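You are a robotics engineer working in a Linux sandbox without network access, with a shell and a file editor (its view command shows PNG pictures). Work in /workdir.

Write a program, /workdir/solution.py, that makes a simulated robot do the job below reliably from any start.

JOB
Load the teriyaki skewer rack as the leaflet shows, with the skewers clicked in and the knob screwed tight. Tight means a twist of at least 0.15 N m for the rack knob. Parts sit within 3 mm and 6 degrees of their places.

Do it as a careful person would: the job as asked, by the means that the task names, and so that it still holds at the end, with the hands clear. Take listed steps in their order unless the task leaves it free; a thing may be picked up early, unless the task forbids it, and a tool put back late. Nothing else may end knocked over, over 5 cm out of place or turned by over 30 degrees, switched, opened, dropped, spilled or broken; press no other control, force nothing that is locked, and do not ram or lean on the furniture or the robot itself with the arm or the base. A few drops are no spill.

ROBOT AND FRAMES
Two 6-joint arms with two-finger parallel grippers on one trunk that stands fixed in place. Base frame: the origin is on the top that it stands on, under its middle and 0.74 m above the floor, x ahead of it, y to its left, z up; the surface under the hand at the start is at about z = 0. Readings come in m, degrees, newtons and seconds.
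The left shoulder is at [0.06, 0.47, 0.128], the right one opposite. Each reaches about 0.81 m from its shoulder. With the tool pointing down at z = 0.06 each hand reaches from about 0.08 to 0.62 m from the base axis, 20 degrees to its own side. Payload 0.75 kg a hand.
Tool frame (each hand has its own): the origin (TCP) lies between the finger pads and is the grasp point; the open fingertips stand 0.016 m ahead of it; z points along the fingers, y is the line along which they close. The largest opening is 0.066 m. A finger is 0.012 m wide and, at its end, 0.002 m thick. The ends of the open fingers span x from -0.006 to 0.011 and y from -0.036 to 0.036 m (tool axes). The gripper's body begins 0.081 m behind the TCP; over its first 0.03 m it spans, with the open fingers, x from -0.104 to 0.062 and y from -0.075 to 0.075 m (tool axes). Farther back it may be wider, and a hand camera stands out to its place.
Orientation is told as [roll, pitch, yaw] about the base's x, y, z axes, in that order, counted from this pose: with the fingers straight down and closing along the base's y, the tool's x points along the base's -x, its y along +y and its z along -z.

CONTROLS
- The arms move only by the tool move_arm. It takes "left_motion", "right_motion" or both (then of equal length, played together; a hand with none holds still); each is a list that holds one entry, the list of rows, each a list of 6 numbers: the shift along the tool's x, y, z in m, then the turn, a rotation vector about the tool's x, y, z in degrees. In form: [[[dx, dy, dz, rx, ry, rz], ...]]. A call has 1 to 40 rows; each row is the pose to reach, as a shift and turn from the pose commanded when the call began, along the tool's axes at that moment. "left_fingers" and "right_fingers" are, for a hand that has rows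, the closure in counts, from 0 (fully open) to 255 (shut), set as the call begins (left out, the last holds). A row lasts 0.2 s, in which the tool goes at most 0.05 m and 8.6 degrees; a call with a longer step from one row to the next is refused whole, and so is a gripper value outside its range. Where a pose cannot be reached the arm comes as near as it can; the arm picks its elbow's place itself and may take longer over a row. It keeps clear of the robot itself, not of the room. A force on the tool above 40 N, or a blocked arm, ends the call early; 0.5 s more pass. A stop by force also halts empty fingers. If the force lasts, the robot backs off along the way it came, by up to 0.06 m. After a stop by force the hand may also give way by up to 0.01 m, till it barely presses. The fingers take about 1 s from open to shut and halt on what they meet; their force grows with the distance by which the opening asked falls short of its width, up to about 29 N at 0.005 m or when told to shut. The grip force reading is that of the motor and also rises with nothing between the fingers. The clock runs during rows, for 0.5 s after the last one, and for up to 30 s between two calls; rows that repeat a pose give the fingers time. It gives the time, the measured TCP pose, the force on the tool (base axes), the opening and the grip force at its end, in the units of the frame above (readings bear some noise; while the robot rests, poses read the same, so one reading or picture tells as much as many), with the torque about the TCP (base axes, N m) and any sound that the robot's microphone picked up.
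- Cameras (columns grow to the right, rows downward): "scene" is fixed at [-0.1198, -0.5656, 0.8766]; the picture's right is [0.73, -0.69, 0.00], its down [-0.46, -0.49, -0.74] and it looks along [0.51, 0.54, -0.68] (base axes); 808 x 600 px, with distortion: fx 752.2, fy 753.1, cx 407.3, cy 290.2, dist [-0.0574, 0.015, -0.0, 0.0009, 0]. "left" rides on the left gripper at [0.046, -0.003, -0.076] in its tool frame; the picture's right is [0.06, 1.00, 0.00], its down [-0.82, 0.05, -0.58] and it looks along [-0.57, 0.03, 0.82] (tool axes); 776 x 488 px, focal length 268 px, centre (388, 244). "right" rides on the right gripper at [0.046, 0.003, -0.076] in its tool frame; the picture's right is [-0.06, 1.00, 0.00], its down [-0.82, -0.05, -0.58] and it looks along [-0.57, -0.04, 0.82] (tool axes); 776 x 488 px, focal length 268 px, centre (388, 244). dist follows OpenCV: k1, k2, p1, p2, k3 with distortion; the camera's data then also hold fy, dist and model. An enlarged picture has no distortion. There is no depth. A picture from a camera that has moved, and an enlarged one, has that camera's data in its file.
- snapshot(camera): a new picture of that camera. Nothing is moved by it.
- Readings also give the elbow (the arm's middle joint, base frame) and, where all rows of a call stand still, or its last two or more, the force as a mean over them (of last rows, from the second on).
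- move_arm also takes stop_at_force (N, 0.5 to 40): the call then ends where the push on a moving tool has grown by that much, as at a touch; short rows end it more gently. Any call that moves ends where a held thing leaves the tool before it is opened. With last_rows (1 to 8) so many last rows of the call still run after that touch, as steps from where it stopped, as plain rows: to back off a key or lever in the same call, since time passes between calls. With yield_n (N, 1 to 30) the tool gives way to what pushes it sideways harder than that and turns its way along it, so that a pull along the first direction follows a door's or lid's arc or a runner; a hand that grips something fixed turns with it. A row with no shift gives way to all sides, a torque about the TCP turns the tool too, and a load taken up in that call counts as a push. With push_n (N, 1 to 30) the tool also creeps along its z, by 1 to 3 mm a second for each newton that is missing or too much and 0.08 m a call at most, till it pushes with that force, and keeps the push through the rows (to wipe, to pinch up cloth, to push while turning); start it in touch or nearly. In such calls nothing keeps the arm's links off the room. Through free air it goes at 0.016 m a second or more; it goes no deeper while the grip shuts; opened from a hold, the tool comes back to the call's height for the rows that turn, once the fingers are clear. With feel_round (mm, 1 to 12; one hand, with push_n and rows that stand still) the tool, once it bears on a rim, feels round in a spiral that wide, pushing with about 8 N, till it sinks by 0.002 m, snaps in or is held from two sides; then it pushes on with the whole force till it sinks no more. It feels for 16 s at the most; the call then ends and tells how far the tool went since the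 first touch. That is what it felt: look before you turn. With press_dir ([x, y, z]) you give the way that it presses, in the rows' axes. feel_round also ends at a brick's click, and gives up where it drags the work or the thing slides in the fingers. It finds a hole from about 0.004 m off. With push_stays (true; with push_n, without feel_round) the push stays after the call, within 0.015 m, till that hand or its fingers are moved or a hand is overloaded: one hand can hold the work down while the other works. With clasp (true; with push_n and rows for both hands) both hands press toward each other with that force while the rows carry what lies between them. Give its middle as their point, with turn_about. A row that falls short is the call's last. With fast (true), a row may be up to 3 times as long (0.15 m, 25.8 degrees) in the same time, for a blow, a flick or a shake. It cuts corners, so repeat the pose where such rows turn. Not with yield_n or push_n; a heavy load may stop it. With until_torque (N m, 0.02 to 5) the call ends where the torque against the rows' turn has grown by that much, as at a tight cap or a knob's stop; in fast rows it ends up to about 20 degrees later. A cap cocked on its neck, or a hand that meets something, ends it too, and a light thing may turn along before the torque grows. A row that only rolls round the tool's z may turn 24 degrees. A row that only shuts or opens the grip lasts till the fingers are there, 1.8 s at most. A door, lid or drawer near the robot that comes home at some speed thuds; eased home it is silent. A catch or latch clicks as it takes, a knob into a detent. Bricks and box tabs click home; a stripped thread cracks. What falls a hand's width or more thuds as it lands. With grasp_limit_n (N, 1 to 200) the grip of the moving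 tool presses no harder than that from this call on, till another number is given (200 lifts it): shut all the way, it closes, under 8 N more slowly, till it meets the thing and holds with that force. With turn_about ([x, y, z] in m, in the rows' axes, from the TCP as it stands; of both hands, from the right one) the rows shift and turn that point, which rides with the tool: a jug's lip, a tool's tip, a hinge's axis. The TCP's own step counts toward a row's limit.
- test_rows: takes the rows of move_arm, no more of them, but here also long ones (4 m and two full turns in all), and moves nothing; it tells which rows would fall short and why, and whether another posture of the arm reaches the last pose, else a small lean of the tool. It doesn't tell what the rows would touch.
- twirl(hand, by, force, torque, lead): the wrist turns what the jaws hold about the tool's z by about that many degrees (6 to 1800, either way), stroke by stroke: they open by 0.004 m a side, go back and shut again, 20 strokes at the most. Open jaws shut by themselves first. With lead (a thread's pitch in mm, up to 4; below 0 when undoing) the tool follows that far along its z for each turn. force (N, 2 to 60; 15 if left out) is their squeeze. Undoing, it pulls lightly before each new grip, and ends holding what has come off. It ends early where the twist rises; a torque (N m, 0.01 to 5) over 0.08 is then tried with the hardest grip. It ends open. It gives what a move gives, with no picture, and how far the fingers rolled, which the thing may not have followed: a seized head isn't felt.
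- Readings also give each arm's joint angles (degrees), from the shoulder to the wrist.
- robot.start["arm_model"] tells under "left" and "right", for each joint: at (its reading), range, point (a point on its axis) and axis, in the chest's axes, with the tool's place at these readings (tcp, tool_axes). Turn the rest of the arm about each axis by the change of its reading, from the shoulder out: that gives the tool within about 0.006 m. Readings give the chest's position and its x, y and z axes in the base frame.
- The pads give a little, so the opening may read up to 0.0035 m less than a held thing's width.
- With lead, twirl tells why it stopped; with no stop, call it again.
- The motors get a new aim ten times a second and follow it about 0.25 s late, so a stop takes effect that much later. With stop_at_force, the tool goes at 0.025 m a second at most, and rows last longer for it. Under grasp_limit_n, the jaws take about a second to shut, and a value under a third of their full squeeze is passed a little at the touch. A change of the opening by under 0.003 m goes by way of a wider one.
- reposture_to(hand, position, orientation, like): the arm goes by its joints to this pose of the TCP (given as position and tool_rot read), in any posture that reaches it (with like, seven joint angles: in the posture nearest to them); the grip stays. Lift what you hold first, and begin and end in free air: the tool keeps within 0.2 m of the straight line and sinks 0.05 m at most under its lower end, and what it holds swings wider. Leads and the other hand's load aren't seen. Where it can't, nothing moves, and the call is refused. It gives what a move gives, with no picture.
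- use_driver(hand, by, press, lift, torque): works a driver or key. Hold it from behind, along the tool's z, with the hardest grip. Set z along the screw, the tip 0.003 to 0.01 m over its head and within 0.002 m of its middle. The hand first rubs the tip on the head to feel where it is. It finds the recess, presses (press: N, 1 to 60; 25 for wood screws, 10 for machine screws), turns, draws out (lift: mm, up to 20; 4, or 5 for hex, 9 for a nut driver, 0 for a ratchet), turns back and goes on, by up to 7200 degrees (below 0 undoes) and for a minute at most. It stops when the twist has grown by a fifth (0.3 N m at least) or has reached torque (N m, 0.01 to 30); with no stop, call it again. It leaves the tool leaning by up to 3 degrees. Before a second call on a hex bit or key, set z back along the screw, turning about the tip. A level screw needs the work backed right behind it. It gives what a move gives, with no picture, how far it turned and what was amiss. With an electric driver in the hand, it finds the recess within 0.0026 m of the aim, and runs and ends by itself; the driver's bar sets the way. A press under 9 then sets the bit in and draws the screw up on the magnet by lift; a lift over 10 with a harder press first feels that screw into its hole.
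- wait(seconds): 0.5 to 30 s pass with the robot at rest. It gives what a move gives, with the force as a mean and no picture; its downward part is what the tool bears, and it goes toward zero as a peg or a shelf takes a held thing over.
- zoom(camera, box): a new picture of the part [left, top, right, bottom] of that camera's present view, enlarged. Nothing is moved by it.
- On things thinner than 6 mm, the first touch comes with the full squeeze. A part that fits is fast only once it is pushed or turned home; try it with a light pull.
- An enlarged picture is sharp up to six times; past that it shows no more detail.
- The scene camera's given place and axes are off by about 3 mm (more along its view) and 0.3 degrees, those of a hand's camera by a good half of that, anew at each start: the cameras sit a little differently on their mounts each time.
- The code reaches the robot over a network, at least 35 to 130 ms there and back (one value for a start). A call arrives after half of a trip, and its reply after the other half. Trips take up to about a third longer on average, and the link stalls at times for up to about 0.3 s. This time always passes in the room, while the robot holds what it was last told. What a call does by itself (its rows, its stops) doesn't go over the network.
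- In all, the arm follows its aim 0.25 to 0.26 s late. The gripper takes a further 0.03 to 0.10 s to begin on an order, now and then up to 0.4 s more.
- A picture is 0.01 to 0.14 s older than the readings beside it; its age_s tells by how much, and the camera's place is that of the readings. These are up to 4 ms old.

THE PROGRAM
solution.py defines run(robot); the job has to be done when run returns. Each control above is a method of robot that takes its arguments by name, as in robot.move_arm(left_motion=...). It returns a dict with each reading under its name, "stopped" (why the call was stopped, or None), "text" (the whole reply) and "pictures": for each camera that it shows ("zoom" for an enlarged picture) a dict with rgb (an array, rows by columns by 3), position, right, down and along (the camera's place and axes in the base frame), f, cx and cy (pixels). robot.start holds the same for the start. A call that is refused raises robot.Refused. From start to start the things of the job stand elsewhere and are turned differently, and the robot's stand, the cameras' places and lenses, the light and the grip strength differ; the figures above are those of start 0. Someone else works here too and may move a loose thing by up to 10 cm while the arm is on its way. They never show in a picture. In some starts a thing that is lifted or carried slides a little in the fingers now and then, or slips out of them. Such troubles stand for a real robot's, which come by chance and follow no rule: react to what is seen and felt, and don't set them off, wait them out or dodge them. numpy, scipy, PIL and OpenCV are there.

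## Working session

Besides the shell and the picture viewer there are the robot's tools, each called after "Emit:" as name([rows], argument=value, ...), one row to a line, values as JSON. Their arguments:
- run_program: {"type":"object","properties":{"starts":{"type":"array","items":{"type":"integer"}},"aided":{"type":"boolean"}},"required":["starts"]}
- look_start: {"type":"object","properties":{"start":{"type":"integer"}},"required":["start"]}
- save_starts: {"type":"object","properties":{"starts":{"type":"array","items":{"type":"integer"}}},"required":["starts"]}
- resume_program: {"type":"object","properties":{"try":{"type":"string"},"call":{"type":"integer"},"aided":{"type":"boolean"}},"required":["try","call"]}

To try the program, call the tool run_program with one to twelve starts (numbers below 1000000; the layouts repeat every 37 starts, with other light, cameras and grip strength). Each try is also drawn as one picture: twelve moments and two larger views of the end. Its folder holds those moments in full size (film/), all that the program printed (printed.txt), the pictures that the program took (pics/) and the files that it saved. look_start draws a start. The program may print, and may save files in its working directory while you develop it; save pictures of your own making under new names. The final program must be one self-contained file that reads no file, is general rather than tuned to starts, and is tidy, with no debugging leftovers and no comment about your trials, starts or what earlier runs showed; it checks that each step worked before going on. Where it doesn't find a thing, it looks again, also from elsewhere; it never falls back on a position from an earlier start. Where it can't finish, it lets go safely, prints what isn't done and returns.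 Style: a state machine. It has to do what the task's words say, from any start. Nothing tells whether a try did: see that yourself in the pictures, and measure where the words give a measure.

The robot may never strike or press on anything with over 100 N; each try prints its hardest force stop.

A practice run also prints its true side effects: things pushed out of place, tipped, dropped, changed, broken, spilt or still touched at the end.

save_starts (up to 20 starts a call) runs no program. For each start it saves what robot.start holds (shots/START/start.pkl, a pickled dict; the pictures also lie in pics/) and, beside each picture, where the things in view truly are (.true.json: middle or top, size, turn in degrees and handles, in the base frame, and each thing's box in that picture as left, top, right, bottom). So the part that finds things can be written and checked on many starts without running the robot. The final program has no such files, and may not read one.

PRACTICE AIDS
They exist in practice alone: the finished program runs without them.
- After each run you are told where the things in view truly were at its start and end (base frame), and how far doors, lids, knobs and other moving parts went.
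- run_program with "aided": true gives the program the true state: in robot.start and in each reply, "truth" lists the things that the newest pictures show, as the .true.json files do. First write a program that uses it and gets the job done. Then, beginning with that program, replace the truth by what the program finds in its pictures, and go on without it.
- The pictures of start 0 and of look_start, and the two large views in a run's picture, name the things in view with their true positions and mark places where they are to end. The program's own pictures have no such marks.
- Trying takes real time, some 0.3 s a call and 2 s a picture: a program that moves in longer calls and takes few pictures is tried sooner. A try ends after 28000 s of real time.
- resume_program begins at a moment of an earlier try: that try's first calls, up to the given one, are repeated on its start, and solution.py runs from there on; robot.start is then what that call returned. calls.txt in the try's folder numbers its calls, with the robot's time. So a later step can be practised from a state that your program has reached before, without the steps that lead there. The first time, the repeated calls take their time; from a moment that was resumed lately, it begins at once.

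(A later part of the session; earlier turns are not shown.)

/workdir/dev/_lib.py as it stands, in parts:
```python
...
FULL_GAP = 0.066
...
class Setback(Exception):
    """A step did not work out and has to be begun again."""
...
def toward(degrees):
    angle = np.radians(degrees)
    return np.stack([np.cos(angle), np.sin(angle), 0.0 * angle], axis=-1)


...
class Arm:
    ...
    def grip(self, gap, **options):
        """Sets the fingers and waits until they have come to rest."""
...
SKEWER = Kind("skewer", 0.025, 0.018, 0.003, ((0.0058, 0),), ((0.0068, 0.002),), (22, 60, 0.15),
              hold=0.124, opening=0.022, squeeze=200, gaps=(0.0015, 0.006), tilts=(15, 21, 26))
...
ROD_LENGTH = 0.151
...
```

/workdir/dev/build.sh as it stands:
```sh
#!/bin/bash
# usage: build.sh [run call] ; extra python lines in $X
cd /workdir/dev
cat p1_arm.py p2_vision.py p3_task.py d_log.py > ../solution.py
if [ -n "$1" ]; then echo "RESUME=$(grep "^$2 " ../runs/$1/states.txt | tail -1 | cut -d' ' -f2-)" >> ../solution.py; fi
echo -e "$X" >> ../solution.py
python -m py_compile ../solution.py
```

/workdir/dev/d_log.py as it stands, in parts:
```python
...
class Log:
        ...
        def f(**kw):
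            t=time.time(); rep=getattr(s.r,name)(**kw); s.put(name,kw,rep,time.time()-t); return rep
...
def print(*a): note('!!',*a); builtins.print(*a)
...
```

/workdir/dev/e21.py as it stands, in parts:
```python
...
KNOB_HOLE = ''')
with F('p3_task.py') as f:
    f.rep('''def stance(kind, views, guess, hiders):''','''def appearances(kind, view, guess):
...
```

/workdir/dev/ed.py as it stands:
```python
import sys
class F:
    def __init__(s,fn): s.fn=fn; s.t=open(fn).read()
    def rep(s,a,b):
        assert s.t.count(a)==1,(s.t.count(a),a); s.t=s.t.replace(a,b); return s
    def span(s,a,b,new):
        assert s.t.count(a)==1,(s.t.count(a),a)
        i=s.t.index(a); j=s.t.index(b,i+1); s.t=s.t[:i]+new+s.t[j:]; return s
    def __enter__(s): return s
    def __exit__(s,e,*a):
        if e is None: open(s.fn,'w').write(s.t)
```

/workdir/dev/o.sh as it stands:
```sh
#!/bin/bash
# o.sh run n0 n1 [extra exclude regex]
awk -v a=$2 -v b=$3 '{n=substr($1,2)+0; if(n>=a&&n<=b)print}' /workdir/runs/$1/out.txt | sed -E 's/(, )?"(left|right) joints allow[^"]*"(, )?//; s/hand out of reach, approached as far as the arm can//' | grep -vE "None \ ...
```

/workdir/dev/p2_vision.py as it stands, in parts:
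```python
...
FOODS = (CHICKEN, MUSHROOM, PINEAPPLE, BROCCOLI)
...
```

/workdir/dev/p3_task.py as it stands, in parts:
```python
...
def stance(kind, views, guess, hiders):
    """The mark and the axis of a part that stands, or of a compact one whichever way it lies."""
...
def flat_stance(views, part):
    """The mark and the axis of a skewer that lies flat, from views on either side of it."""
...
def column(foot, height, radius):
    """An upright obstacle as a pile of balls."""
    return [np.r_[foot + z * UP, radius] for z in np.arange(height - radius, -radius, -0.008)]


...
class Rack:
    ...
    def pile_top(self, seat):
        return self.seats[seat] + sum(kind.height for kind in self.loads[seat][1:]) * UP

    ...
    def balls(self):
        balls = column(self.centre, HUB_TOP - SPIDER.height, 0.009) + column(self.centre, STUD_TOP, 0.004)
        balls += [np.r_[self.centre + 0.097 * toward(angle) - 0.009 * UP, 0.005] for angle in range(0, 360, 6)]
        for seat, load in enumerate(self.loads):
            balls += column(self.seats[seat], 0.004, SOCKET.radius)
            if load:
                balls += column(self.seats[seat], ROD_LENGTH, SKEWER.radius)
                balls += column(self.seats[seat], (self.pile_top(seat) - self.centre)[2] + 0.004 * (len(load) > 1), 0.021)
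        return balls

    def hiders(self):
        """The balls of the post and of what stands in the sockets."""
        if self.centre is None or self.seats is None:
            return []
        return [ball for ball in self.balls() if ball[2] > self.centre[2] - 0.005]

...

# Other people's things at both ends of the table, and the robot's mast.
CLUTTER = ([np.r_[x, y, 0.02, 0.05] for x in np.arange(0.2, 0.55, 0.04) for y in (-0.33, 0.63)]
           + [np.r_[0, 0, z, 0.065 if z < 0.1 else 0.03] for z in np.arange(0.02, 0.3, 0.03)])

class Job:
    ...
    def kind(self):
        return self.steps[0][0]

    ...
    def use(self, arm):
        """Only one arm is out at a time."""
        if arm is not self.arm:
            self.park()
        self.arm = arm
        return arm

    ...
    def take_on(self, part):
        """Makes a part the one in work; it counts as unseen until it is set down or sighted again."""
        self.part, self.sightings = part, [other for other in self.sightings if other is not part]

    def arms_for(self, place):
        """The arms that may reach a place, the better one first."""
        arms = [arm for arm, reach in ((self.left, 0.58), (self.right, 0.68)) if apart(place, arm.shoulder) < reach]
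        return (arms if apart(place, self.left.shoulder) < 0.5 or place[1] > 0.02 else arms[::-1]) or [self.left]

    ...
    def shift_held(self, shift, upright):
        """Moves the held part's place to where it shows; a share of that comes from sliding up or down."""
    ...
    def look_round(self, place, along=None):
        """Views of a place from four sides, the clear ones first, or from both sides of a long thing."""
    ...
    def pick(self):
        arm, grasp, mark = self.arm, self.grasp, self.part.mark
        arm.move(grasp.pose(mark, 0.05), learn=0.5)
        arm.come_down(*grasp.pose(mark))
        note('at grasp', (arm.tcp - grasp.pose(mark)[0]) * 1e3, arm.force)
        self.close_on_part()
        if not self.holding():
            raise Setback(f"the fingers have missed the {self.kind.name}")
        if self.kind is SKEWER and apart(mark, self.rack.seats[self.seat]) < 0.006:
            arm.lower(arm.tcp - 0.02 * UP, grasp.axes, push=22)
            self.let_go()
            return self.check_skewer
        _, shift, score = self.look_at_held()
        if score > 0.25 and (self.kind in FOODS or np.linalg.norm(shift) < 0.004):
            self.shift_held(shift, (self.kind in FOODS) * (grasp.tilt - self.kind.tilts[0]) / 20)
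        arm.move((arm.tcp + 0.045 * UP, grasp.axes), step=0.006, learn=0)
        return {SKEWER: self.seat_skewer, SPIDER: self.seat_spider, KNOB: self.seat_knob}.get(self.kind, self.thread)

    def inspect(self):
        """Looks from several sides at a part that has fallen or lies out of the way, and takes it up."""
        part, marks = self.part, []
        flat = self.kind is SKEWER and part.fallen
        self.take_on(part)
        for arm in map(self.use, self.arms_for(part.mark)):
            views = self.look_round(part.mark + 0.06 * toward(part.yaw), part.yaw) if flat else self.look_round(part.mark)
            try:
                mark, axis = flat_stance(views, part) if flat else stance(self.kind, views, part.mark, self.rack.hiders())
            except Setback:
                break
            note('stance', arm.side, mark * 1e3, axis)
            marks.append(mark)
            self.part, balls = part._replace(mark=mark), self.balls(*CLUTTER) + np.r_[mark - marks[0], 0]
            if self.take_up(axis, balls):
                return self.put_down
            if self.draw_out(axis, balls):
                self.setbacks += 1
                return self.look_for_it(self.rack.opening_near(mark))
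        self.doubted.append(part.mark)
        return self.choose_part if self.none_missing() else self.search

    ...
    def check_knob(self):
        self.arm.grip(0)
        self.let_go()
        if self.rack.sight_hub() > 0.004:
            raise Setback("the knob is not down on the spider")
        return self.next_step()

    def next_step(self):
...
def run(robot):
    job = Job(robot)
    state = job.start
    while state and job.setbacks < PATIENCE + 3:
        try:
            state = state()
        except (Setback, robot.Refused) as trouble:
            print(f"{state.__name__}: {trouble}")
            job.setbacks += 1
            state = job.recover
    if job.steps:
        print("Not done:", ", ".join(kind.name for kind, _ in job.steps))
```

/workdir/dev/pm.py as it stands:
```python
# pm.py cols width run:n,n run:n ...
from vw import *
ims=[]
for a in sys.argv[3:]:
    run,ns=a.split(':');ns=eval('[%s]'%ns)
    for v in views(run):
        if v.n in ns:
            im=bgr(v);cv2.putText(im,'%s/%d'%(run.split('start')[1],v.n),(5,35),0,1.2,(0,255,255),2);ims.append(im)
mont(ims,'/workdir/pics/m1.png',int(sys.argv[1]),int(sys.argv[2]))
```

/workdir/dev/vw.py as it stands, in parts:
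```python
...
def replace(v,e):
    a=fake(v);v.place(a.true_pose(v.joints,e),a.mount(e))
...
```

```bash
cd /workdir/dev; cat > e22.py <<'E'
from ed import F
with F('p3_task.py') as f:
    f.rep('''        if score > 0.25 and (self.kind in FOODS or np.linalg.norm(shift) < 0.004):
            self.shift_held(shift, (self.kind in FOODS) * (grasp.tilt - self.kind.tilts[0]) / 20)
''','''        if score > 0.25 and self.kind in FOODS:
            self.shift_held(shift, 1 - 0.002 / max(abs(shift[0]), 0.002))
        elif score > 0.25 and np.linalg.norm(shift) < 0.004:
            self.shift_held(shift, 0)
''')
E
python e22.py; cat > final.sh <<'E'
#!/bin/bash
cd /workdir/dev
cat p1_arm.py p2_vision.py p3_task.py | grep -vE '^\s*note\(|# note$' > final.py
python -m py_compile final.py && python chk.py final.py
E
chmod +x final.sh; ./final.sh; python -m pyflakes final.py 2>&1 | head; wc -l final.py; grep -n "note" final.py; cat chk.py
```

```text
undefined set()
unknown attrs {'_replace'}
unused {'_', '__init__', 'run'}
long [993, 1573, 1575]
python3.13: No module named pyflakes
1820 final.py
import ast,builtins,sys
src=open(sys.argv[1]).read(); t=ast.parse(src)
defined=set(dir(builtins))
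for n in ast.walk(t):
    if isinstance(n,(ast.FunctionDef,ast.ClassDef)): defined.add(n.name)
    elif isinstance(n,ast.Name) and isinstance(n.ctx,ast.Store): defined.add(n.id)
    elif isinstance(n,ast.arg): defined.add(n.arg)
    elif isinstance(n,ast.alias): defined.add((n.asname or n.name).split('.')[0])
    elif isinstance(n,ast.ExceptHandler) and n.name: defined.add(n.name)
used={n.id for n in ast.walk(t) if isinstance(n,ast.Name) and isinstance(n.ctx,ast.Load)}
attrs={n.attr for n in ast.walk(t) if isinstance(n,ast.Attribute)}
stored={n.attr for n in ast.walk(t) if isinstance(n,ast.Attribute) and isinstance(n.ctx,ast.Store)}
print('undefined',used-defined)
print('unknown attrs',{n.attr for n in ast.walk(t) if isinstance(n,ast.Attribute) and ast.unparse(n.value) in('self','arm','rack','self.rack','self.arm','self.left','kind','self.kind','grasp','part')}-defined-stored)
print('unused',defined-set(dir(builtins))-used-attrs)
print('long',[i+1 for i,l in enumerate(src.split('\n')) if len(l)>120])
```

```bash
cd /workdir/dev; grep -l EXC ../runs/03*/out.txt; H=24 ./o.sh 035_start223 1355 1430 "rack|pile|--"; python pm.py 3 500 035_start223:1363,1366,1368; sed -n '993p;1573p;1575p' final.py
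```

```text
[1359] ===== 2 spider None setbacks 0 clock 1793.1 real 1837
[1361] grasp left [557.23 404.83 16. ] 0 -8
[1363] seen sp(558,404)
[1368] measure spider [577.4 392.17 3.01] [0.14 0.06] 2.26
[1368] !! approach: the spider cannot be measured
[1392] seen 
[1394] seen sp(467,415)
[1394] ===== 2 spider None setbacks 1 clock 1848.3 real 1888
[1396] truth chicken chunk [410. 144. 42.] tilt 0
[1398] truth chicken chunk [410. 144. 42.] tilt 0
[1400] truth chicken chunk [410. 144. 42.] tilt 0
[1402] truth chicken chunk [410. 144. 42.] tilt 0
[1402] measure spider [466.54 414.45 14.19] [0.68 0.67] 0.43
[1402] measure spider [466.48 414.45 14.42] [0.52 0.52] 0.47
[1402] stance left [466.48 414.45 14.42] [0. 0. 1.]
[1403] rescue [-22.04 10. 0.01 0. ] spin -14 0
[1420] lags 0.2/3 -0.0/3 -0.3/2 0.6/2 1.2/2 1.2/3 1.1/2 0.8/2 0.1/2 0.3/2 0.5/2 0.2/2
[1421] truth chicken chunk [410. 144. 42.] [ -47.1 -273.11 -18.46] tilt 0 yaw 101
[1423] gripped [0.63 0.17 0.3 ] 0.023 [ -6.5 15.22 111.92 -6.82 43.55 17.49]
[1425] put [557.23 404.83 0. ] 0 1
                balls += column(self.seats[seat], (self.pile_top(seat) - self.centre)[2] + 0.004 * (len(load) > 1), 0.021)
            views = self.look_round(part.mark + 0.06 * toward(part.yaw), part.yaw) if flat else self.look_round(part.mark)
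                mark, axis = flat_stance(views, part) if flat else stance(self.kind, views, part.mark, self.rack.hiders())
```

View /workdir/pics/m1.png

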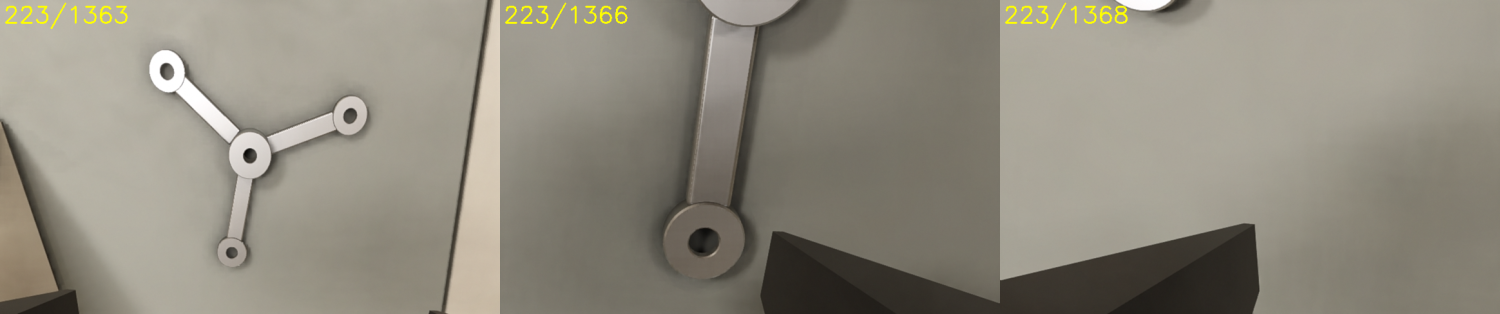

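```bash
cd /workdir/dev; cat > e23.py <<'E'
from ed import F
with F('p3_task.py') as f:
    f.rep('''                balls += column(self.seats[seat], ROD_LENGTH, SKEWER.radius)
                balls += column(self.seats[seat], (self.pile_top(seat) - self.centre)[2] + 0.004 * (len(load) > 1), 0.021)
''','''                pile = (self.pile_top(seat) - self.centre)[2] + 0.004 * (len(load) > 1)
                balls += column(self.seats[seat], ROD_LENGTH, SKEWER.radius) + column(self.seats[seat], pile, 0.021)
''')
    f.span('''        part, marks = self.part, []
        flat =''','''            except Setback:
                break''','''        part, marks = self.part, []
        self.take_on(part)
        for arm in map(self.use, self.arms_for(part.mark)):
            try:
                if self.kind is SKEWER and part.fallen:
                    mark, axis = flat_stance(self.look_round(part.mark + 0.06 * toward(part.yaw), part.yaw), part)
                else:
                    mark, axis = stance(self.kind, self.look_round(part.mark), part.mark, self.rack.hiders())
''')
    f.rep('''        for arm in map(self.use, self.arms_for(part.mark)):
''','''        for arm in self.arms_for(part.mark):
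            self.use(arm)
''')
    f.rep("# Other people's things at both ends of the table, and the robot's mast.\nCLUTTER = ([np.r_[x, y, 0.02, 0.05] for x in np.arange(0.2, 0.55, 0.04) for y in (-0.33, 0.63)]\n           +",
          "# What the hands keep off, as balls: the neighbouring workplaces on both sides, and the robot's mast.\nKEEP_OFF = ([np.r_[x, y, 0.02, 0.05] for x in np.arange(0.2, 0.55, 0.04) for y in (-0.33, 0.63)]\n            +")
    f.t=f.t.replace('CLUTTER','KEEP_OFF')
    f.rep('''            raise Setback("the knob is not down on the spider")
''','''            raise Setback("the knob is not down on the spider")
        print(f"The knob is down and tightened with {max(self.twists) - np.median(self.twists):.2f} N m.")
''')
    f.rep("except (Setback, robot.Refused) as trouble:","except (Setback, robot.Refused, ValueError, cv2.error) as trouble:")
    f.rep('''    if job.steps:
        print("Not done:", ", ".join(kind.name for kind, _ in job.steps))''','''    if job.steps:
        job.arm.grip(FULL_GAP)
        print("Not done:", ", ".join(kind.name for kind, _ in job.steps))''')
E
python e23.py; ./final.sh; X="" ./build.sh
```

```text
undefined set()
unknown attrs {'_replace'}
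unused {'__init__', '_', 'run'}
long []
```

Emit:
run_program(starts=[12,13,14,15,16,17,18,19,20,21,22,23], aided=true)

```text
start 12: the program ran to its end; ended at 2335 s after 1753 calls; force stops 0; side effects: none; picture: runs/036_start12/film.png
truly, at the start (base frame, m): skewer rack middle [0.379, 0.096, 0.094], turned -89.0 degrees; chicken chunk middle [0.179, 0.421, 0.02], turned 94.0 degrees; chicken chunk middle [0.183, 0.349, 0.02], turned 141.0 degrees; chicken chunk middle [0.188, 0.277, 0.02], turned -172.0 degrees; mushroom cap middle [0.222, -0.066, 0.021], turned 114.0 degrees; mushroom cap middle [0.213, -0.138, 0.021], turned 161.0 degrees; mushroom cap middle [0.204, -0.209, 0.021], turned -152.0 degrees; chicken chunk middle [0.251, 0.426, 0.02], turned 156.0 degrees; chicken chunk middle [0.255, 0.354, 0.02], turned -157.0 degrees; chicken chunk middle [0.26, 0.282, 0.02], turned -110.0 degrees; pineapple chunk middle [0.292, -0.075, 0.018], turned 176.0 degrees; pineapple chunk middle [0.283, -0.148, 0.018], turned -137.0 degrees; pineapple chunk middle [0.275, -0.22, 0.018], turned -90.0 degrees; broccoli crown middle [0.365, -0.084, 0.029], turned -153.0 degrees; broccoli crown middle [0.356, -0.156, 0.029], turned -106.0 degrees; broccoli crown middle [0.346, -0.227, 0.029], turned -59.0 degrees
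truly, at the end (base frame, m): skewer rack middle [0.378, 0.096, 0.094], turned -89.0 degrees; chicken chunk middle [0.321, 0.095, 0.088], turned 40.0 degrees; chicken chunk middle [0.409, 0.046, 0.042], turned 9.0 degrees; chicken chunk middle [0.406, 0.146, 0.042], turned 178.0 degrees; mushroom cap middle [0.409, 0.045, 0.065], turned 142.0 degrees; mushroom cap middle [0.321, 0.094, 0.065], turned 167.0 degrees; mushroom cap middle [0.406, 0.146, 0.065], turned -143.0 degrees; chicken chunk middle [0.321, 0.094, 0.042], turned 125.0 degrees; chicken chunk middle [0.407, 0.147, 0.088], turned 162.0 degrees; chicken chunk middle [0.409, 0.046, 0.088], turned -120.0 degrees; pineapple chunk middle [0.407, 0.045, 0.108], turned -167.0 degrees; pineapple chunk middle [0.32, 0.094, 0.108], turned -122.0 degrees; pineapple chunk middle [0.407, 0.144, 0.108], turned -66.0 degrees; broccoli crown middle [0.41, 0.046, 0.135], turned -171.0 degrees; broccoli crown middle [0.321, 0.096, 0.135], turned -19.0 degrees; broccoli crown middle [0.406, 0.147, 0.135], turned -26.0 degrees
The knob is down and tightened with 0.34 N m.

start 13: the program ran to its end; ended at 2128 s after 1620 calls; force stops 0; side effects: none; picture: runs/036_start13/film.png
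truly, at the start (base frame, m): skewer rack middle [0.395, 0.144, 0.094], turned -91.0 degrees; chicken chunk middle [0.203, 0.488, 0.02], turned 103.0 degrees; chicken chunk middle [0.219, 0.418, 0.02], turned 150.0 degrees; chicken chunk middle [0.235, 0.348, 0.02], turned -163.0 degrees; mushroom cap middle [0.266, -0.021, 0.021], turned 125.0 degrees; mushroom cap middle [0.27, -0.093, 0.021], turned 172.0 degrees; mushroom cap middle [0.275, -0.164, 0.021], turned -141.0 degrees; chicken chunk middle [0.273, 0.505, 0.02], turned 165.0 degrees; chicken chunk middle [0.289, 0.434, 0.02], turned -148.0 degrees; chicken chunk middle [0.305, 0.364, 0.02], turned -101.0 degrees; pineapple chunk middle [0.336, -0.016, 0.018], turned -173.0 degrees; pineapple chunk middle [0.341, -0.089, 0.018], turned -126.0 degrees; pineapple chunk middle [0.347, -0.161, 0.018], turned -79.0 degrees; broccoli crown middle [0.41, -0.011, 0.029], turned -142.0 degrees; broccoli crown middle [0.414, -0.083, 0.029], turned -95.0 degrees; broccoli crown middle [0.418, -0.155, 0.029], turned -48.0 degrees
truly, at the end (base frame, m): skewer rack middle [0.395, 0.145, 0.094], turned -91.0 degrees; chicken chunk middle [0.337, 0.148, 0.088], turned 46.0 degrees; chicken chunk middle [0.422, 0.095, 0.088], turned -9.0 degrees; chicken chunk middle [0.337, 0.147, 0.042], turned 172.0 degrees; mushroom cap middle [0.423, 0.095, 0.041], turned 149.0 degrees; mushroom cap middle [0.336, 0.147, 0.065], turned -165.0 degrees; mushroom cap middle [0.426, 0.194, 0.065], turned -134.0 degrees; chicken chunk middle [0.425, 0.195, 0.042], turned 105.0 degrees; chicken chunk middle [0.422, 0.095, 0.064], turned 176.0 degrees; chicken chunk middle [0.424, 0.196, 0.088], turned -147.0 degrees; pineapple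 chunk middle [0.421, 0.095, 0.108], turned -159.0 degrees; pineapple chunk middle [0.335, 0.146, 0.108], turned -112.0 degrees; pineapple chunk middle [0.424, 0.195, 0.108], turned -120.0 degrees; broccoli crown middle [0.421, 0.095, 0.135], turned -137.0 degrees; broccoli crown middle [0.336, 0.147, 0.135], turned -86.0 degrees; broccoli crown middle [0.425, 0.195, 0.135], turned -20.0 degrees
pick: stopped in row 10 (left hand): the held thing left the tool; the commanded pose is now the measured one
check_pile: the chicken is not on its skewer
thread: stopped in row 1 (left hand): the held thing left the tool; the commanded pose is now the measured one
The knob is down and tightened with 0.26 N m.

start 14: the program ran to its end; ended at 2195 s after 1594 calls; force stops 0; side effects: none; picture: runs/036_start14/film.png
truly, at the start (base frame, m): skewer rack middle [0.361, 0.089, 0.094], turned -91.0 degrees; chicken chunk middle [0.171, 0.39, 0.02], turned 89.0 degrees; chicken chunk middle [0.17, 0.318, 0.02], turned 136.0 degrees; chicken chunk middle [0.169, 0.246, 0.02], turned -177.0 degrees; mushroom cap middle [0.23, -0.084, 0.021], turned 122.0 degrees; mushroom cap middle [0.231, -0.156, 0.021], turned 169.0 degrees; mushroom cap middle [0.232, -0.228, 0.021], turned -144.0 degrees; chicken chunk middle [0.243, 0.389, 0.02], turned 151.0 degrees; chicken chunk middle [0.242, 0.317, 0.02], turned -162.0 degrees; chicken chunk middle [0.241, 0.245, 0.02], turned -115.0 degrees; pineapple chunk middle [0.3, -0.083, 0.018], turned -176.0 degrees; pineapple chunk middle [0.302, -0.157, 0.018], turned -129.0 degrees; pineapple chunk middle [0.304, -0.229, 0.018], turned -82.0 degrees; broccoli crown middle [0.374, -0.082, 0.029], turned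 -145.0 degrees; broccoli crown middle [0.375, -0.154, 0.029], turned -98.0 degrees; broccoli crown middle [0.375, -0.226, 0.029], turned -51.0 degrees
truly, at the end (base frame, m): skewer rack middle [0.361, 0.09, 0.094], turned -91.0 degrees; chicken chunk middle [0.392, 0.14, 0.088], turned 59.0 degrees; chicken chunk middle [0.39, 0.04, 0.042], turned 118.0 degrees; chicken chunk middle [0.39, 0.04, 0.088], turned -170.0 degrees; mushroom cap middle [0.388, 0.04, 0.065], turned 146.0 degrees; mushroom cap middle [0.303, 0.092, 0.065], turned -172.0 degrees; mushroom cap middle [0.39, 0.139, 0.065], turned -129.0 degrees; chicken chunk middle [0.302, 0.092, 0.042], turned 131.0 degrees; chicken chunk middle [0.391, 0.14, 0.042], turned 165.0 degrees; chicken chunk middle [0.304, 0.092, 0.088], turned -143.0 degrees; pineapple chunk middle [0.387, 0.039, 0.108], turned 170.0 degrees; pineapple chunk middle [0.304, 0.089, 0.108], turned -97.0 degrees; pineapple chunk middle [0.393, 0.139, 0.108], turned -61.0 degrees; broccoli crown middle [0.388, 0.038, 0.135], turned 174.0 degrees; broccoli crown middle [0.302, 0.091, 0.135], turned -57.0 degrees; broccoli crown middle [0.389, 0.14, 0.135], turned -21.0 degrees
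The knob is down and tightened with 0.26 N m.

start 15: the program ran to its end; ended at 1848 s after 1410 calls; force stops 0; side effects: none; picture: runs/036_start15/film.png
truly, at the start (base frame, m): skewer rack middle [0.382, 0.139, 0.094], turned -93.0 degrees; chicken chunk middle [0.248, 0.47, 0.02], turned 82.0 degrees; chicken chunk middle [0.238, 0.399, 0.02], turned 129.0 degrees; chicken chunk middle [0.228, 0.327, 0.02], turned 176.0 degrees; mushroom cap middle [0.212, -0.028, 0.021], turned 119.0 degrees; mushroom cap middle [0.21, -0.1, 0.021], turned 166.0 degrees; mushroom cap middle [0.207, -0.172, 0.021], turned -147.0 degrees; chicken chunk middle [0.319, 0.46, 0.02], turned 144.0 degrees; chicken chunk middle [0.309, 0.389, 0.02], turned -169.0 degrees; chicken chunk middle [0.3, 0.317, 0.02], turned -122.0 degrees; pineapple chunk middle [0.282, -0.031, 0.018], turned -179.0 degrees; pineapple chunk middle [0.281, -0.104, 0.018], turned -132.0 degrees; pineapple chunk middle [0.28, -0.176, 0.018], turned -85.0 degrees; broccoli crown middle [0.356, -0.033, 0.029], turned -148.0 degrees; broccoli crown middle [0.354, -0.105, 0.029], turned -101.0 degrees; broccoli crown middle [0.351, -0.177, 0.029], turned -54.0 degrees
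truly, at the end (base frame, m): skewer rack middle [0.382, 0.139, 0.094], turned -93.0 degrees; chicken chunk middle [0.407, 0.088, 0.042], turned 35.0 degrees; chicken chunk middle [0.414, 0.188, 0.042], turned 28.0 degrees; chicken chunk middle [0.323, 0.143, 0.042], turned 168.0 degrees; mushroom cap middle [0.406, 0.087, 0.065], turned 150.0 degrees; mushroom cap middle [0.323, 0.143, 0.065], turned -170.0 degrees; mushroom cap middle [0.414, 0.188, 0.065], turned -138.0 degrees; chicken chunk middle [0.407, 0.088, 0.088], turned 96.0 degrees; chicken chunk middle [0.324, 0.143, 0.088], turned 158.0 degrees; chicken chunk middle [0.412, 0.188, 0.088], turned -153.0 degrees; pineapple chunk middle [0.405, 0.087, 0.108], turned -162.0 degrees; pineapple chunk middle [0.323, 0.141, 0.108], turned -117.0 degrees; pineapple chunk middle [0.414, 0.187, 0.108], turned -58.0 degrees; broccoli crown middle [0.408, 0.088, 0.135], turned -139.0 degrees; broccoli crown middle [0.322, 0.143, 0.135], turned -89.0 degrees; broccoli crown middle [0.412, 0.187, 0.135], turned -22.0 degrees
The knob is down and tightened with 0.30 N m.

start 16: the program ran to its end; ended at 1925 s after 1446 calls; force stops 0; side effects: none; picture: runs/036_start16/film.png
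truly, at the start (base frame, m): skewer rack middle [0.388, 0.136, 0.094], turned -89.0 degrees; chicken chunk middle [0.227, 0.481, 0.02], turned 98.0 degrees; chicken chunk middle [0.237, 0.41, 0.02], turned 145.0 degrees; chicken chunk middle [0.247, 0.339, 0.02], turned -168.0 degrees; mushroom cap middle [0.282, -0.026, 0.021], turned 120.0 degrees; mushroom cap middle [0.281, -0.098, 0.021], turned 167.0 degrees; mushroom cap middle [0.28, -0.17, 0.021], turned -146.0 degrees; chicken chunk middle [0.298, 0.491, 0.02], turned 160.0 degrees; chicken chunk middle [0.308, 0.42, 0.02], turned -153.0 degrees; chicken chunk middle [0.318, 0.349, 0.02], turned -106.0 degrees; pineapple chunk middle [0.352, -0.027, 0.018], turned -178.0 degrees; pineapple chunk middle [0.352, -0.1, 0.018], turned -131.0 degrees; pineapple chunk middle [0.353, -0.173, 0.018], turned -84.0 degrees; broccoli crown middle [0.426, -0.028, 0.029], turned -147.0 degrees; broccoli crown middle [0.425, -0.1, 0.029], turned -100.0 degrees; broccoli crown middle [0.424, -0.172, 0.029], turned -53.0 degrees
truly, at the end (base frame, m): skewer rack middle [0.388, 0.137, 0.094], turned -89.0 degrees; chicken chunk middle [0.418, 0.087, 0.042], turned -88.0 degrees; chicken chunk middle [0.33, 0.136, 0.042], turned 117.0 degrees; chicken chunk middle [0.416, 0.187, 0.042], turned 152.0 degrees; mushroom cap middle [0.418, 0.089, 0.065], turned 163.0 degrees; mushroom cap middle [0.331, 0.135, 0.065], turned 0.0 degrees; mushroom cap middle [0.415, 0.189, 0.065], turned -139.0 degrees; chicken chunk middle [0.417, 0.089, 0.088], turned 113.0 degrees; chicken chunk middle [0.33, 0.136, 0.088], turned 170.0 degrees; chicken chunk middle [0.417, 0.187, 0.088], turned -149.0 degrees; pineapple chunk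 middle [0.418, 0.086, 0.108], turned -162.0 degrees; pineapple chunk middle [0.328, 0.135, 0.108], turned -118.0 degrees; pineapple chunk middle [0.418, 0.188, 0.108], turned -36.0 degrees; broccoli crown middle [0.418, 0.088, 0.135], turned -144.0 degrees; broccoli crown middle [0.331, 0.137, 0.135], turned -127.0 degrees; broccoli crown middle [0.415, 0.189, 0.135], turned -40.0 degrees
The knob is down and tightened with 0.25 N m.

start 17: the program ran to its end; ended at 1875 s after 1441 calls; force stops 0; side effects: none; picture: runs/036_start17/film.png
truly, at the start (base frame, m): skewer rack middle [0.377, 0.14, 0.094], turned -93.0 degrees; chicken chunk middle [0.225, 0.468, 0.02], turned 103.0 degrees; chicken chunk middle [0.241, 0.398, 0.02], turned 150.0 degrees; chicken chunk middle [0.257, 0.328, 0.02], turned -163.0 degrees; mushroom cap middle [0.256, -0.033, 0.021], turned 123.0 degrees; mushroom cap middle [0.259, -0.105, 0.021], turned 170.0 degrees; mushroom cap middle [0.261, -0.177, 0.021], turned -143.0 degrees; chicken chunk middle [0.295, 0.484, 0.02], turned 165.0 degrees; chicken chunk middle [0.311, 0.414, 0.02], turned -148.0 degrees; chicken chunk middle [0.327, 0.344, 0.02], turned -101.0 degrees; pineapple chunk middle [0.327, -0.031, 0.018], turned -175.0 degrees; pineapple chunk middle [0.329, -0.104, 0.018], turned -128.0 degrees; pineapple chunk middle [0.333, -0.177, 0.018], turned -81.0 degrees; broccoli crown middle [0.401, -0.029, 0.029], turned -144.0 degrees; broccoli crown middle [0.402, -0.101, 0.029], turned -97.0 degrees; broccoli crown middle [0.404, -0.173, 0.029], turned -50.0 degrees
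truly, at the end (base frame, m): skewer rack middle [0.377, 0.14, 0.094], turned -93.0 degrees; chicken chunk middle [0.404, 0.087, 0.042], turned -47.0 degrees; chicken chunk middle [0.319, 0.141, 0.042], turned 129.0 degrees; chicken chunk middle [0.404, 0.086, 0.088], turned 12.0 degrees; mushroom cap middle [0.404, 0.088, 0.065], turned 148.0 degrees; mushroom cap middle [0.32, 0.144, 0.065], turned -172.0 degrees; mushroom cap middle [0.409, 0.187, 0.065], turned -137.0 degrees; chicken chunk middle [0.408, 0.188, 0.042], turned 113.0 degrees; chicken chunk middle [0.319, 0.144, 0.088], turned 169.0 degrees; chicken chunk middle [0.409, 0.187, 0.088], turned -147.0 degrees; pineapple chunk middle [0.401, 0.087, 0.108], turned -160.0 degrees; pineapple chunk middle [0.318, 0.14, 0.108], turned -115.0 degrees; pineapple chunk middle [0.409, 0.187, 0.108], turned -58.0 degrees; broccoli crown middle [0.404, 0.088, 0.135], turned -137.0 degrees; broccoli crown middle [0.317, 0.143, 0.135], turned -88.0 degrees; broccoli crown middle [0.407, 0.187, 0.135], turned -19.0 degrees
thread: stopped in row 16 (left hand): the held thing left the tool; the commanded pose is now the measured one
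The knob is down and tightened with 0.29 N m.

start 18: the program ran to its end; ended at 2067 s after 1527 calls; force stops 0; side effects: none; picture: runs/036_start18/film.png
truly, at the start (base frame, m): skewer rack middle [0.379, 0.141, 0.094], turned -93.0 degrees; chicken chunk middle [0.239, 0.496, 0.02], turned 92.0 degrees; chicken chunk middle [0.242, 0.425, 0.02], turned 139.0 degrees; chicken chunk middle [0.245, 0.353, 0.02], turned -174.0 degrees; mushroom cap middle [0.303, -0.022, 0.021], turned 120.0 degrees; mushroom cap middle [0.302, -0.094, 0.021], turned 167.0 degrees; mushroom cap middle [0.301, -0.166, 0.021], turned -146.0 degrees; chicken chunk middle [0.311, 0.499, 0.02], turned 154.0 degrees; chicken chunk middle [0.314, 0.427, 0.02], turned -159.0 degrees; chicken chunk middle [0.317, 0.356, 0.02], turned -112.0 degrees; pineapple chunk middle [0.373, -0.022, 0.018], turned -178.0 degrees; pineapple chunk middle [0.373, -0.096, 0.018], turned -131.0 degrees; pineapple chunk middle [0.373, -0.168, 0.018], turned -84.0 degrees; broccoli crown middle [0.447, -0.023, 0.029], turned -147.0 degrees; broccoli crown middle [0.446, -0.095, 0.029], turned -100.0 degrees; broccoli crown middle [0.444, -0.167, 0.029], turned -53.0 degrees
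truly, at the end (base frame, m): skewer rack middle [0.378, 0.142, 0.094], turned -93.0 degrees; chicken chunk middle [0.404, 0.088, 0.042], turned 12.0 degrees; chicken chunk middle [0.409, 0.189, 0.042], turned -4.0 degrees; mushroom cap middle [0.406, 0.09, 0.065], turned 138.0 degrees; mushroom cap middle [0.321, 0.146, 0.065], turned 179.0 degrees; mushroom cap middle [0.409, 0.189, 0.065], turned -138.0 degrees; chicken chunk middle [0.403, 0.088, 0.088], turned 99.0 degrees; chicken chunk middle [0.32, 0.144, 0.088], turned 160.0 degrees; chicken chunk middle [0.41, 0.189, 0.088], turned -151.0 degrees; pineapple chunk middle [0.401, 0.091, 0.108], turned 168.0 degrees; pineapple chunk middle [0.32, 0.142, 0.108], turned -119.0 degrees; pineapple chunk middle [0.41, 0.188, 0.108], turned -69.0 degrees; broccoli crown middle [0.404, 0.091, 0.135], turned -144.0 degrees; broccoli crown middle [0.319, 0.144, 0.135], turned -71.0 degrees; broccoli crown middle [0.409, 0.192, 0.135], turned -28.0 degrees; skewer brace middle [0.363, 0.142, 0.169], turned -93.0 degrees
The knob is down and tightened with 0.31 N m.

start 19: the program ran to its end; ended at 1973 s after 1414 calls; force stops 0; side effects: none; picture: runs/036_start19/film.png
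truly, at the start (base frame, m): skewer rack middle [0.388, 0.135, 0.094], turned -90.0 degrees; chicken chunk middle [0.232, 0.48, 0.02], turned 76.0 degrees; chicken chunk middle [0.215, 0.41, 0.02], turned 123.0 degrees; chicken chunk middle [0.198, 0.34, 0.02], turned 170.0 degrees; mushroom cap middle [0.208, -0.028, 0.021], turned 119.0 degrees; mushroom cap middle [0.205, -0.1, 0.021], turned 166.0 degrees; mushroom cap middle [0.203, -0.172, 0.021], turned -147.0 degrees; chicken chunk middle [0.302, 0.463, 0.02], turned 138.0 degrees; chicken chunk middle [0.285, 0.393, 0.02], turned -175.0 degrees; chicken chunk middle [0.268, 0.323, 0.02], turned -128.0 degrees; pineapple chunk middle [0.278, -0.031, 0.018], turned -179.0 degrees; pineapple chunk middle [0.276, -0.104, 0.018], turned -132.0 degrees; pineapple chunk middle [0.275, -0.177, 0.018], turned -85.0 degrees; broccoli crown middle [0.352, -0.033, 0.029], turned -148.0 degrees; broccoli crown middle [0.349, -0.105, 0.029], turned -101.0 degrees; broccoli crown middle [0.346, -0.177, 0.029], turned -54.0 degrees
truly, at the end (base frame, m): skewer rack middle [0.388, 0.135, 0.094], turned -90.0 degrees; chicken chunk middle [0.329, 0.134, 0.042], turned -78.0 degrees; chicken chunk middle [0.417, 0.084, 0.042], turned -138.0 degrees; chicken chunk middle [0.418, 0.186, 0.042], turned 152.0 degrees; mushroom cap middle [0.417, 0.086, 0.065], turned 151.0 degrees; mushroom cap middle [0.33, 0.136, 0.065], turned -170.0 degrees; mushroom cap middle [0.418, 0.186, 0.065], turned -137.0 degrees; chicken chunk middle [0.331, 0.135, 0.088], turned 89.0 degrees; chicken chunk middle [0.418, 0.085, 0.088], turned 155.0 degrees; chicken chunk middle [0.419, 0.185, 0.088], turned -157.0 degrees; pineapple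 chunk middle [0.414, 0.083, 0.108], turned -145.0 degrees; pineapple chunk middle [0.329, 0.135, 0.108], turned -116.0 degrees; pineapple chunk middle [0.418, 0.184, 0.108], turned -58.0 degrees; broccoli crown middle [0.417, 0.087, 0.135], turned -139.0 degrees; broccoli crown middle [0.328, 0.136, 0.135], turned -89.0 degrees; broccoli crown middle [0.415, 0.185, 0.135], turned -20.0 degrees
The knob is down and tightened with 0.27 N m.

start 20: the program ran to its end; ended at 1816 s after 1365 calls; force stops 0; side effects: none; picture: runs/036_start20/film.png
truly, at the start (base frame, m): skewer rack middle [0.359, 0.133, 0.094], turned -90.0 degrees; chicken chunk middle [0.26, 0.446, 0.02], turned 88.0 degrees; chicken chunk middle [0.257, 0.374, 0.02], turned 135.0 degrees; chicken chunk middle [0.254, 0.302, 0.02], turned -178.0 degrees; mushroom cap middle [0.213, -0.022, 0.021], turned 122.0 degrees; mushroom cap middle [0.214, -0.094, 0.021], turned 169.0 degrees; mushroom cap middle [0.216, -0.166, 0.021], turned -144.0 degrees; chicken chunk middle [0.332, 0.443, 0.02], turned 150.0 degrees; chicken chunk middle [0.329, 0.371, 0.02], turned -163.0 degrees; chicken chunk middle [0.326, 0.299, 0.02], turned -116.0 degrees; pineapple chunk middle [0.283, -0.021, 0.018], turned -176.0 degrees; pineapple chunk middle [0.285, -0.094, 0.018], turned -129.0 degrees; pineapple chunk middle [0.288, -0.166, 0.018], turned -82.0 degrees; broccoli crown middle [0.357, -0.018, 0.029], turned -145.0 degrees; broccoli crown middle [0.358, -0.09, 0.029], turned -98.0 degrees; broccoli crown middle [0.359, -0.163, 0.029], turned -51.0 degrees
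truly, at the end (base frame, m): skewer rack middle [0.359, 0.133, 0.094], turned -90.0 degrees; chicken chunk middle [0.387, 0.082, 0.042], turned 46.0 degrees; mushroom cap middle [0.39, 0.083, 0.065], turned 142.0 degrees; mushroom cap middle [0.3, 0.132, 0.065], turned -166.0 degrees; mushroom cap middle [0.386, 0.183, 0.065], turned -144.0 degrees; chicken chunk middle [0.389, 0.084, 0.088], turned 160.0 degrees; chicken chunk middle [0.301, 0.131, 0.088], turned 164.0 degrees; chicken chunk middle [0.387, 0.182, 0.088], turned -151.0 degrees; pineapple chunk middle [0.385, 0.084, 0.108], turned -162.0 degrees; pineapple chunk middle [0.3, 0.13, 0.108], turned -115.0 degrees; pineapple chunk middle [0.387, 0.181, 0.108], turned -76.0 degrees; broccoli crown middle [0.389, 0.082, 0.135], turned -158.0 degrees; broccoli crown middle [0.299, 0.133, 0.135], turned -88.0 degrees; broccoli crown middle [0.385, 0.184, 0.135], turned -22.0 degrees; skewer brace middle [0.345, 0.132, 0.169], turned -90.0 degrees; steel skewer middle [0.387, 0.184, 0.095], turned -115.0 degrees
approach: the mushroom cannot be measured
The knob is down and tightened with 0.33 N m.

start 21: the program ran to its end; ended at 1984 s after 1481 calls; force stops 0; side effects: none; picture: runs/036_start21/film.png
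truly, at the start (base frame, m): skewer rack middle [0.364, 0.137, 0.094], turned -89.0 degrees; chicken chunk middle [0.217, 0.458, 0.02], turned 100.0 degrees; chicken chunk middle [0.229, 0.387, 0.02], turned 147.0 degrees; chicken chunk middle [0.242, 0.316, 0.02], turned -166.0 degrees; mushroom cap middle [0.242, -0.021, 0.021], turned 121.0 degrees; mushroom cap middle [0.242, -0.093, 0.021], turned 168.0 degrees; mushroom cap middle [0.242, -0.165, 0.021], turned -145.0 degrees; chicken chunk middle [0.288, 0.47, 0.02], turned 162.0 degrees; chicken chunk middle [0.3, 0.4, 0.02], turned -151.0 degrees; chicken chunk middle [0.313, 0.329, 0.02], turned -104.0 degrees; pineapple chunk middle [0.312, -0.021, 0.018], turned -177.0 degrees; pineapple chunk middle [0.313, -0.094, 0.018], turned -130.0 degrees; pineapple chunk middle [0.314, -0.167, 0.018], turned -83.0 degrees; broccoli crown middle [0.386, -0.021, 0.029], turned -146.0 degrees; broccoli crown middle [0.386, -0.093, 0.029], turned -99.0 degrees; broccoli crown middle [0.386, -0.165, 0.029], turned -52.0 degrees
truly, at the end (base frame, m): skewer rack middle [0.364, 0.137, 0.094], turned -89.0 degrees; chicken chunk middle [0.395, 0.087, 0.042], turned -120.0 degrees; chicken chunk middle [0.306, 0.137, 0.042], turned 124.0 degrees; chicken chunk middle [0.394, 0.086, 0.088], turned -177.0 degrees; mushroom cap middle [0.393, 0.085, 0.065], turned 148.0 degrees; mushroom cap middle [0.306, 0.136, 0.065], turned -177.0 degrees; mushroom cap middle [0.394, 0.187, 0.065], turned -142.0 degrees; chicken chunk middle [0.392, 0.188, 0.042], turned 117.0 degrees; chicken chunk middle [0.394, 0.187, 0.088], turned 153.0 degrees; chicken chunk middle [0.307, 0.135, 0.088], turned -134.0 degrees; pineapple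 chunk middle [0.391, 0.086, 0.108], turned -163.0 degrees; pineapple chunk middle [0.304, 0.135, 0.108], turned -119.0 degrees; pineapple chunk middle [0.393, 0.186, 0.108], turned -57.0 degrees; broccoli crown middle [0.395, 0.087, 0.135], turned -141.0 degrees; broccoli crown middle [0.307, 0.136, 0.135], turned -89.0 degrees; broccoli crown middle [0.392, 0.187, 0.135], turned -24.0 degrees
The knob is down and tightened with 0.26 N m.

start 22: the program ran to its end; ended at 2220 s after 1612 calls; force stops 0; side effects: none; picture: runs/036_start22/film.png
truly, at the start (base frame, m): skewer rack middle [0.407, 0.144, 0.094], turned -89.0 degrees; chicken chunk middle [0.228, 0.455, 0.02], turned 85.0 degrees; chicken chunk middle [0.223, 0.383, 0.02], turned 132.0 degrees; chicken chunk middle [0.217, 0.311, 0.02], turned 179.0 degrees; mushroom cap middle [0.252, -0.019, 0.021], turned 123.0 degrees; mushroom cap middle [0.254, -0.091, 0.021], turned 170.0 degrees; mushroom cap middle [0.256, -0.163, 0.021], turned -143.0 degrees; chicken chunk middle [0.3, 0.449, 0.02], turned 147.0 degrees; chicken chunk middle [0.294, 0.377, 0.02], turned -166.0 degrees; chicken chunk middle [0.289, 0.306, 0.02], turned -119.0 degrees; pineapple chunk middle [0.322, -0.017, 0.018], turned -175.0 degrees; pineapple chunk middle [0.325, -0.09, 0.018], turned -128.0 degrees; pineapple chunk middle [0.329, -0.162, 0.018], turned -81.0 degrees; broccoli crown middle [0.396, -0.014, 0.029], turned -144.0 degrees; broccoli crown middle [0.398, -0.086, 0.029], turned -97.0 degrees; broccoli crown middle [0.4, -0.158, 0.029], turned -50.0 degrees
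truly, at the end (base frame, m): skewer rack middle [0.359, 0.162, 0.094], turned -93.0 degrees; chicken chunk middle [0.384, 0.11, 0.042], turned 134.0 degrees; chicken chunk middle [0.3, 0.165, 0.042], turned 88.0 degrees; chicken chunk middle [0.385, 0.111, 0.088], turned 174.0 degrees; mushroom cap middle [0.384, 0.111, 0.065], turned 149.0 degrees; mushroom cap middle [0.301, 0.165, 0.065], turned -171.0 degrees; mushroom cap middle [0.392, 0.21, 0.065], turned -135.0 degrees; chicken chunk middle [0.389, 0.211, 0.042], turned 89.0 degrees; chicken chunk middle [0.3, 0.165, 0.088], turned 165.0 degrees; chicken chunk middle [0.389, 0.21, 0.088], turned -147.0 degrees; pineapple chunk middle [0.384, 0.108, 0.108], turned -161.0 degrees; pineapple chunk middle [0.299, 0.165, 0.108], turned -115.0 degrees; pineapple chunk middle [0.392, 0.209, 0.108], turned -56.0 degrees; broccoli crown middle [0.385, 0.112, 0.135], turned -137.0 degrees; broccoli crown middle [0.299, 0.166, 0.135], turned -88.0 degrees; broccoli crown middle [0.389, 0.21, 0.135], turned -20.0 degrees
seat_skewer: the skewer has slid in the fingers
approach: the skewer is not where it was
put_down: stopped in row 10 (left hand): the held thing left the tool; the commanded pose is now the measured one
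The knob is down and tightened with 0.30 N m.

start 23: the program ran to its end; ended at 1722 s after 1288 calls; force stops 0; side effects: none; picture: runs/036_start23/film.png
truly, at the start (base frame, m): skewer rack middle [0.385, 0.143, 0.094], turned -89.0 degrees; chicken chunk middle [0.219, 0.462, 0.02], turned 78.0 degrees; chicken chunk middle [0.204, 0.391, 0.02], turned 125.0 degrees; chicken chunk middle [0.189, 0.321, 0.02], turned 172.0 degrees; mushroom cap middle [0.223, -0.023, 0.021], turned 125.0 degrees; mushroom cap middle [0.228, -0.095, 0.021], turned 172.0 degrees; mushroom cap middle [0.234, -0.167, 0.021], turned -141.0 degrees; chicken chunk middle [0.289, 0.447, 0.02], turned 140.0 degrees; chicken chunk middle [0.274, 0.377, 0.02], turned -173.0 degrees; chicken chunk middle [0.26, 0.306, 0.02], turned -126.0 degrees; pineapple chunk middle [0.294, -0.018, 0.018], turned -173.0 degrees; pineapple chunk middle [0.299, -0.091, 0.018], turned -126.0 degrees; pineapple chunk middle [0.306, -0.163, 0.018], turned -79.0 degrees; broccoli crown middle [0.367, -0.012, 0.029], turned -142.0 degrees; broccoli crown middle [0.372, -0.084, 0.029], turned -95.0 degrees; broccoli crown middle [0.377, -0.156, 0.029], turned -48.0 degrees
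truly, at the end (base frame, m): skewer rack middle [0.384, 0.143, 0.094], turned -88.0 degrees; chicken chunk middle [0.414, 0.093, 0.042], turned 171.0 degrees; chicken chunk middle [0.326, 0.141, 0.042], turned -50.0 degrees; chicken chunk middle [0.411, 0.194, 0.042], turned 158.0 degrees; mushroom cap middle [0.413, 0.094, 0.065], turned 144.0 degrees; mushroom cap middle [0.327, 0.143, 0.065], turned -163.0 degrees; mushroom cap middle [0.41, 0.194, 0.065], turned -131.0 degrees; chicken chunk middle [0.413, 0.095, 0.088], turned 98.0 degrees; chicken chunk middle [0.325, 0.142, 0.088], turned 160.0 degrees; chicken chunk middle [0.411, 0.194, 0.088], turned -149.0 degrees; pineapple chunk middle [0.411, 0.093, 0.108], turned -156.0 degrees; pineapple chunk middle [0.325, 0.14, 0.108], turned -110.0 degrees; pineapple chunk middle [0.411, 0.193, 0.108], turned -71.0 degrees; broccoli crown middle [0.416, 0.093, 0.135], turned -154.0 degrees; broccoli crown middle [0.325, 0.142, 0.135], turned -83.0 degrees; broccoli crown middle [0.411, 0.195, 0.135], turned -17.0 degrees
The knob is down and tightened with 0.37 N m.
```

```bash
cd /workdir/dev; grep -E "!!|pile|=====" ../runs/036_start13/out.txt | sed 's/  */ /g' | cut -c1-90 | sed -n 4,36p
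```

```text
[251] ===== 17 chicken 0 setbacks 0 clock 331.1 real 371
[320] ===== 17 chicken 0 setbacks 1 clock 401.0 real 422
[348] !! pick: stopped in row 10 (left hand): the held thing left the tool; the commanded 
[374] pile [-4.06 3.12 0. ] 0.21
[374] ===== 16 chicken 1 setbacks 0 clock 468.4 real 472
[420] pile [0.26 0.9 0. ] 0.35
[420] ===== 15 chicken 2 setbacks 0 clock 525.6 real 520
[469] pile [0.31 0.26 0. ] 0.38
[469] ===== 14 mushroom 0 setbacks 0 clock 588.0 real 568
[517] pile [-2.59 3.68 0. ] 0.27
[517] ===== 13 mushroom 1 setbacks 0 clock 644.9 real 617
[563] pile [-1.34 0.59 0. ] 0.36
[563] ===== 12 mushroom 2 setbacks 0 clock 703.9 real 673
[616] pile [ 1.59 -0.4 0. ] 0.35
[616] ===== 11 chicken 0 setbacks 0 clock 770.3 real 744
[664] pile [ 0.96 -5.24 0. ] 0.13
[666] pile [-4.1 1.56 0. ] 0.1
[668] pile [-2.57 -5.41 0. ] 0.16
[668] !! check_pile: the chicken is not on its skewer
[692] pile [ 1.48 -5.75 0. ] 0.14
[694] pile [-5.67 1.95 0. ] 0.1
[696] pile [-2.19 3.96 0. ] 0.15
[716] ===== 11 chicken 0 setbacks 1 clock 913.9 real 885
[772] pile [-0.39 1.07 0. ] 0.43
[772] ===== 10 chicken 1 setbacks 0 clock 977.9 real 944
[823] pile [-0.18 1.27 0. ] 0.45
[823] ===== 9 chicken 2 setbacks 0 clock 1041.0 real 1000
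[880] pile [-1.24 1.43 0. ] 0.43
[880] ===== 8 pineapple 0 setbacks 0 clock 1109.1 real 1057
[946] pile [-0.62 0.72 0. ] 0.4
[946] ===== 7 pineapple 1 setbacks 0 clock 1182.7 real 1124
[1004] pile [-1.01 1.16 0. ] 0.43
[1004] ===== 6 pineapple 2 setbacks 0 clock 1251.5 real 1195
```

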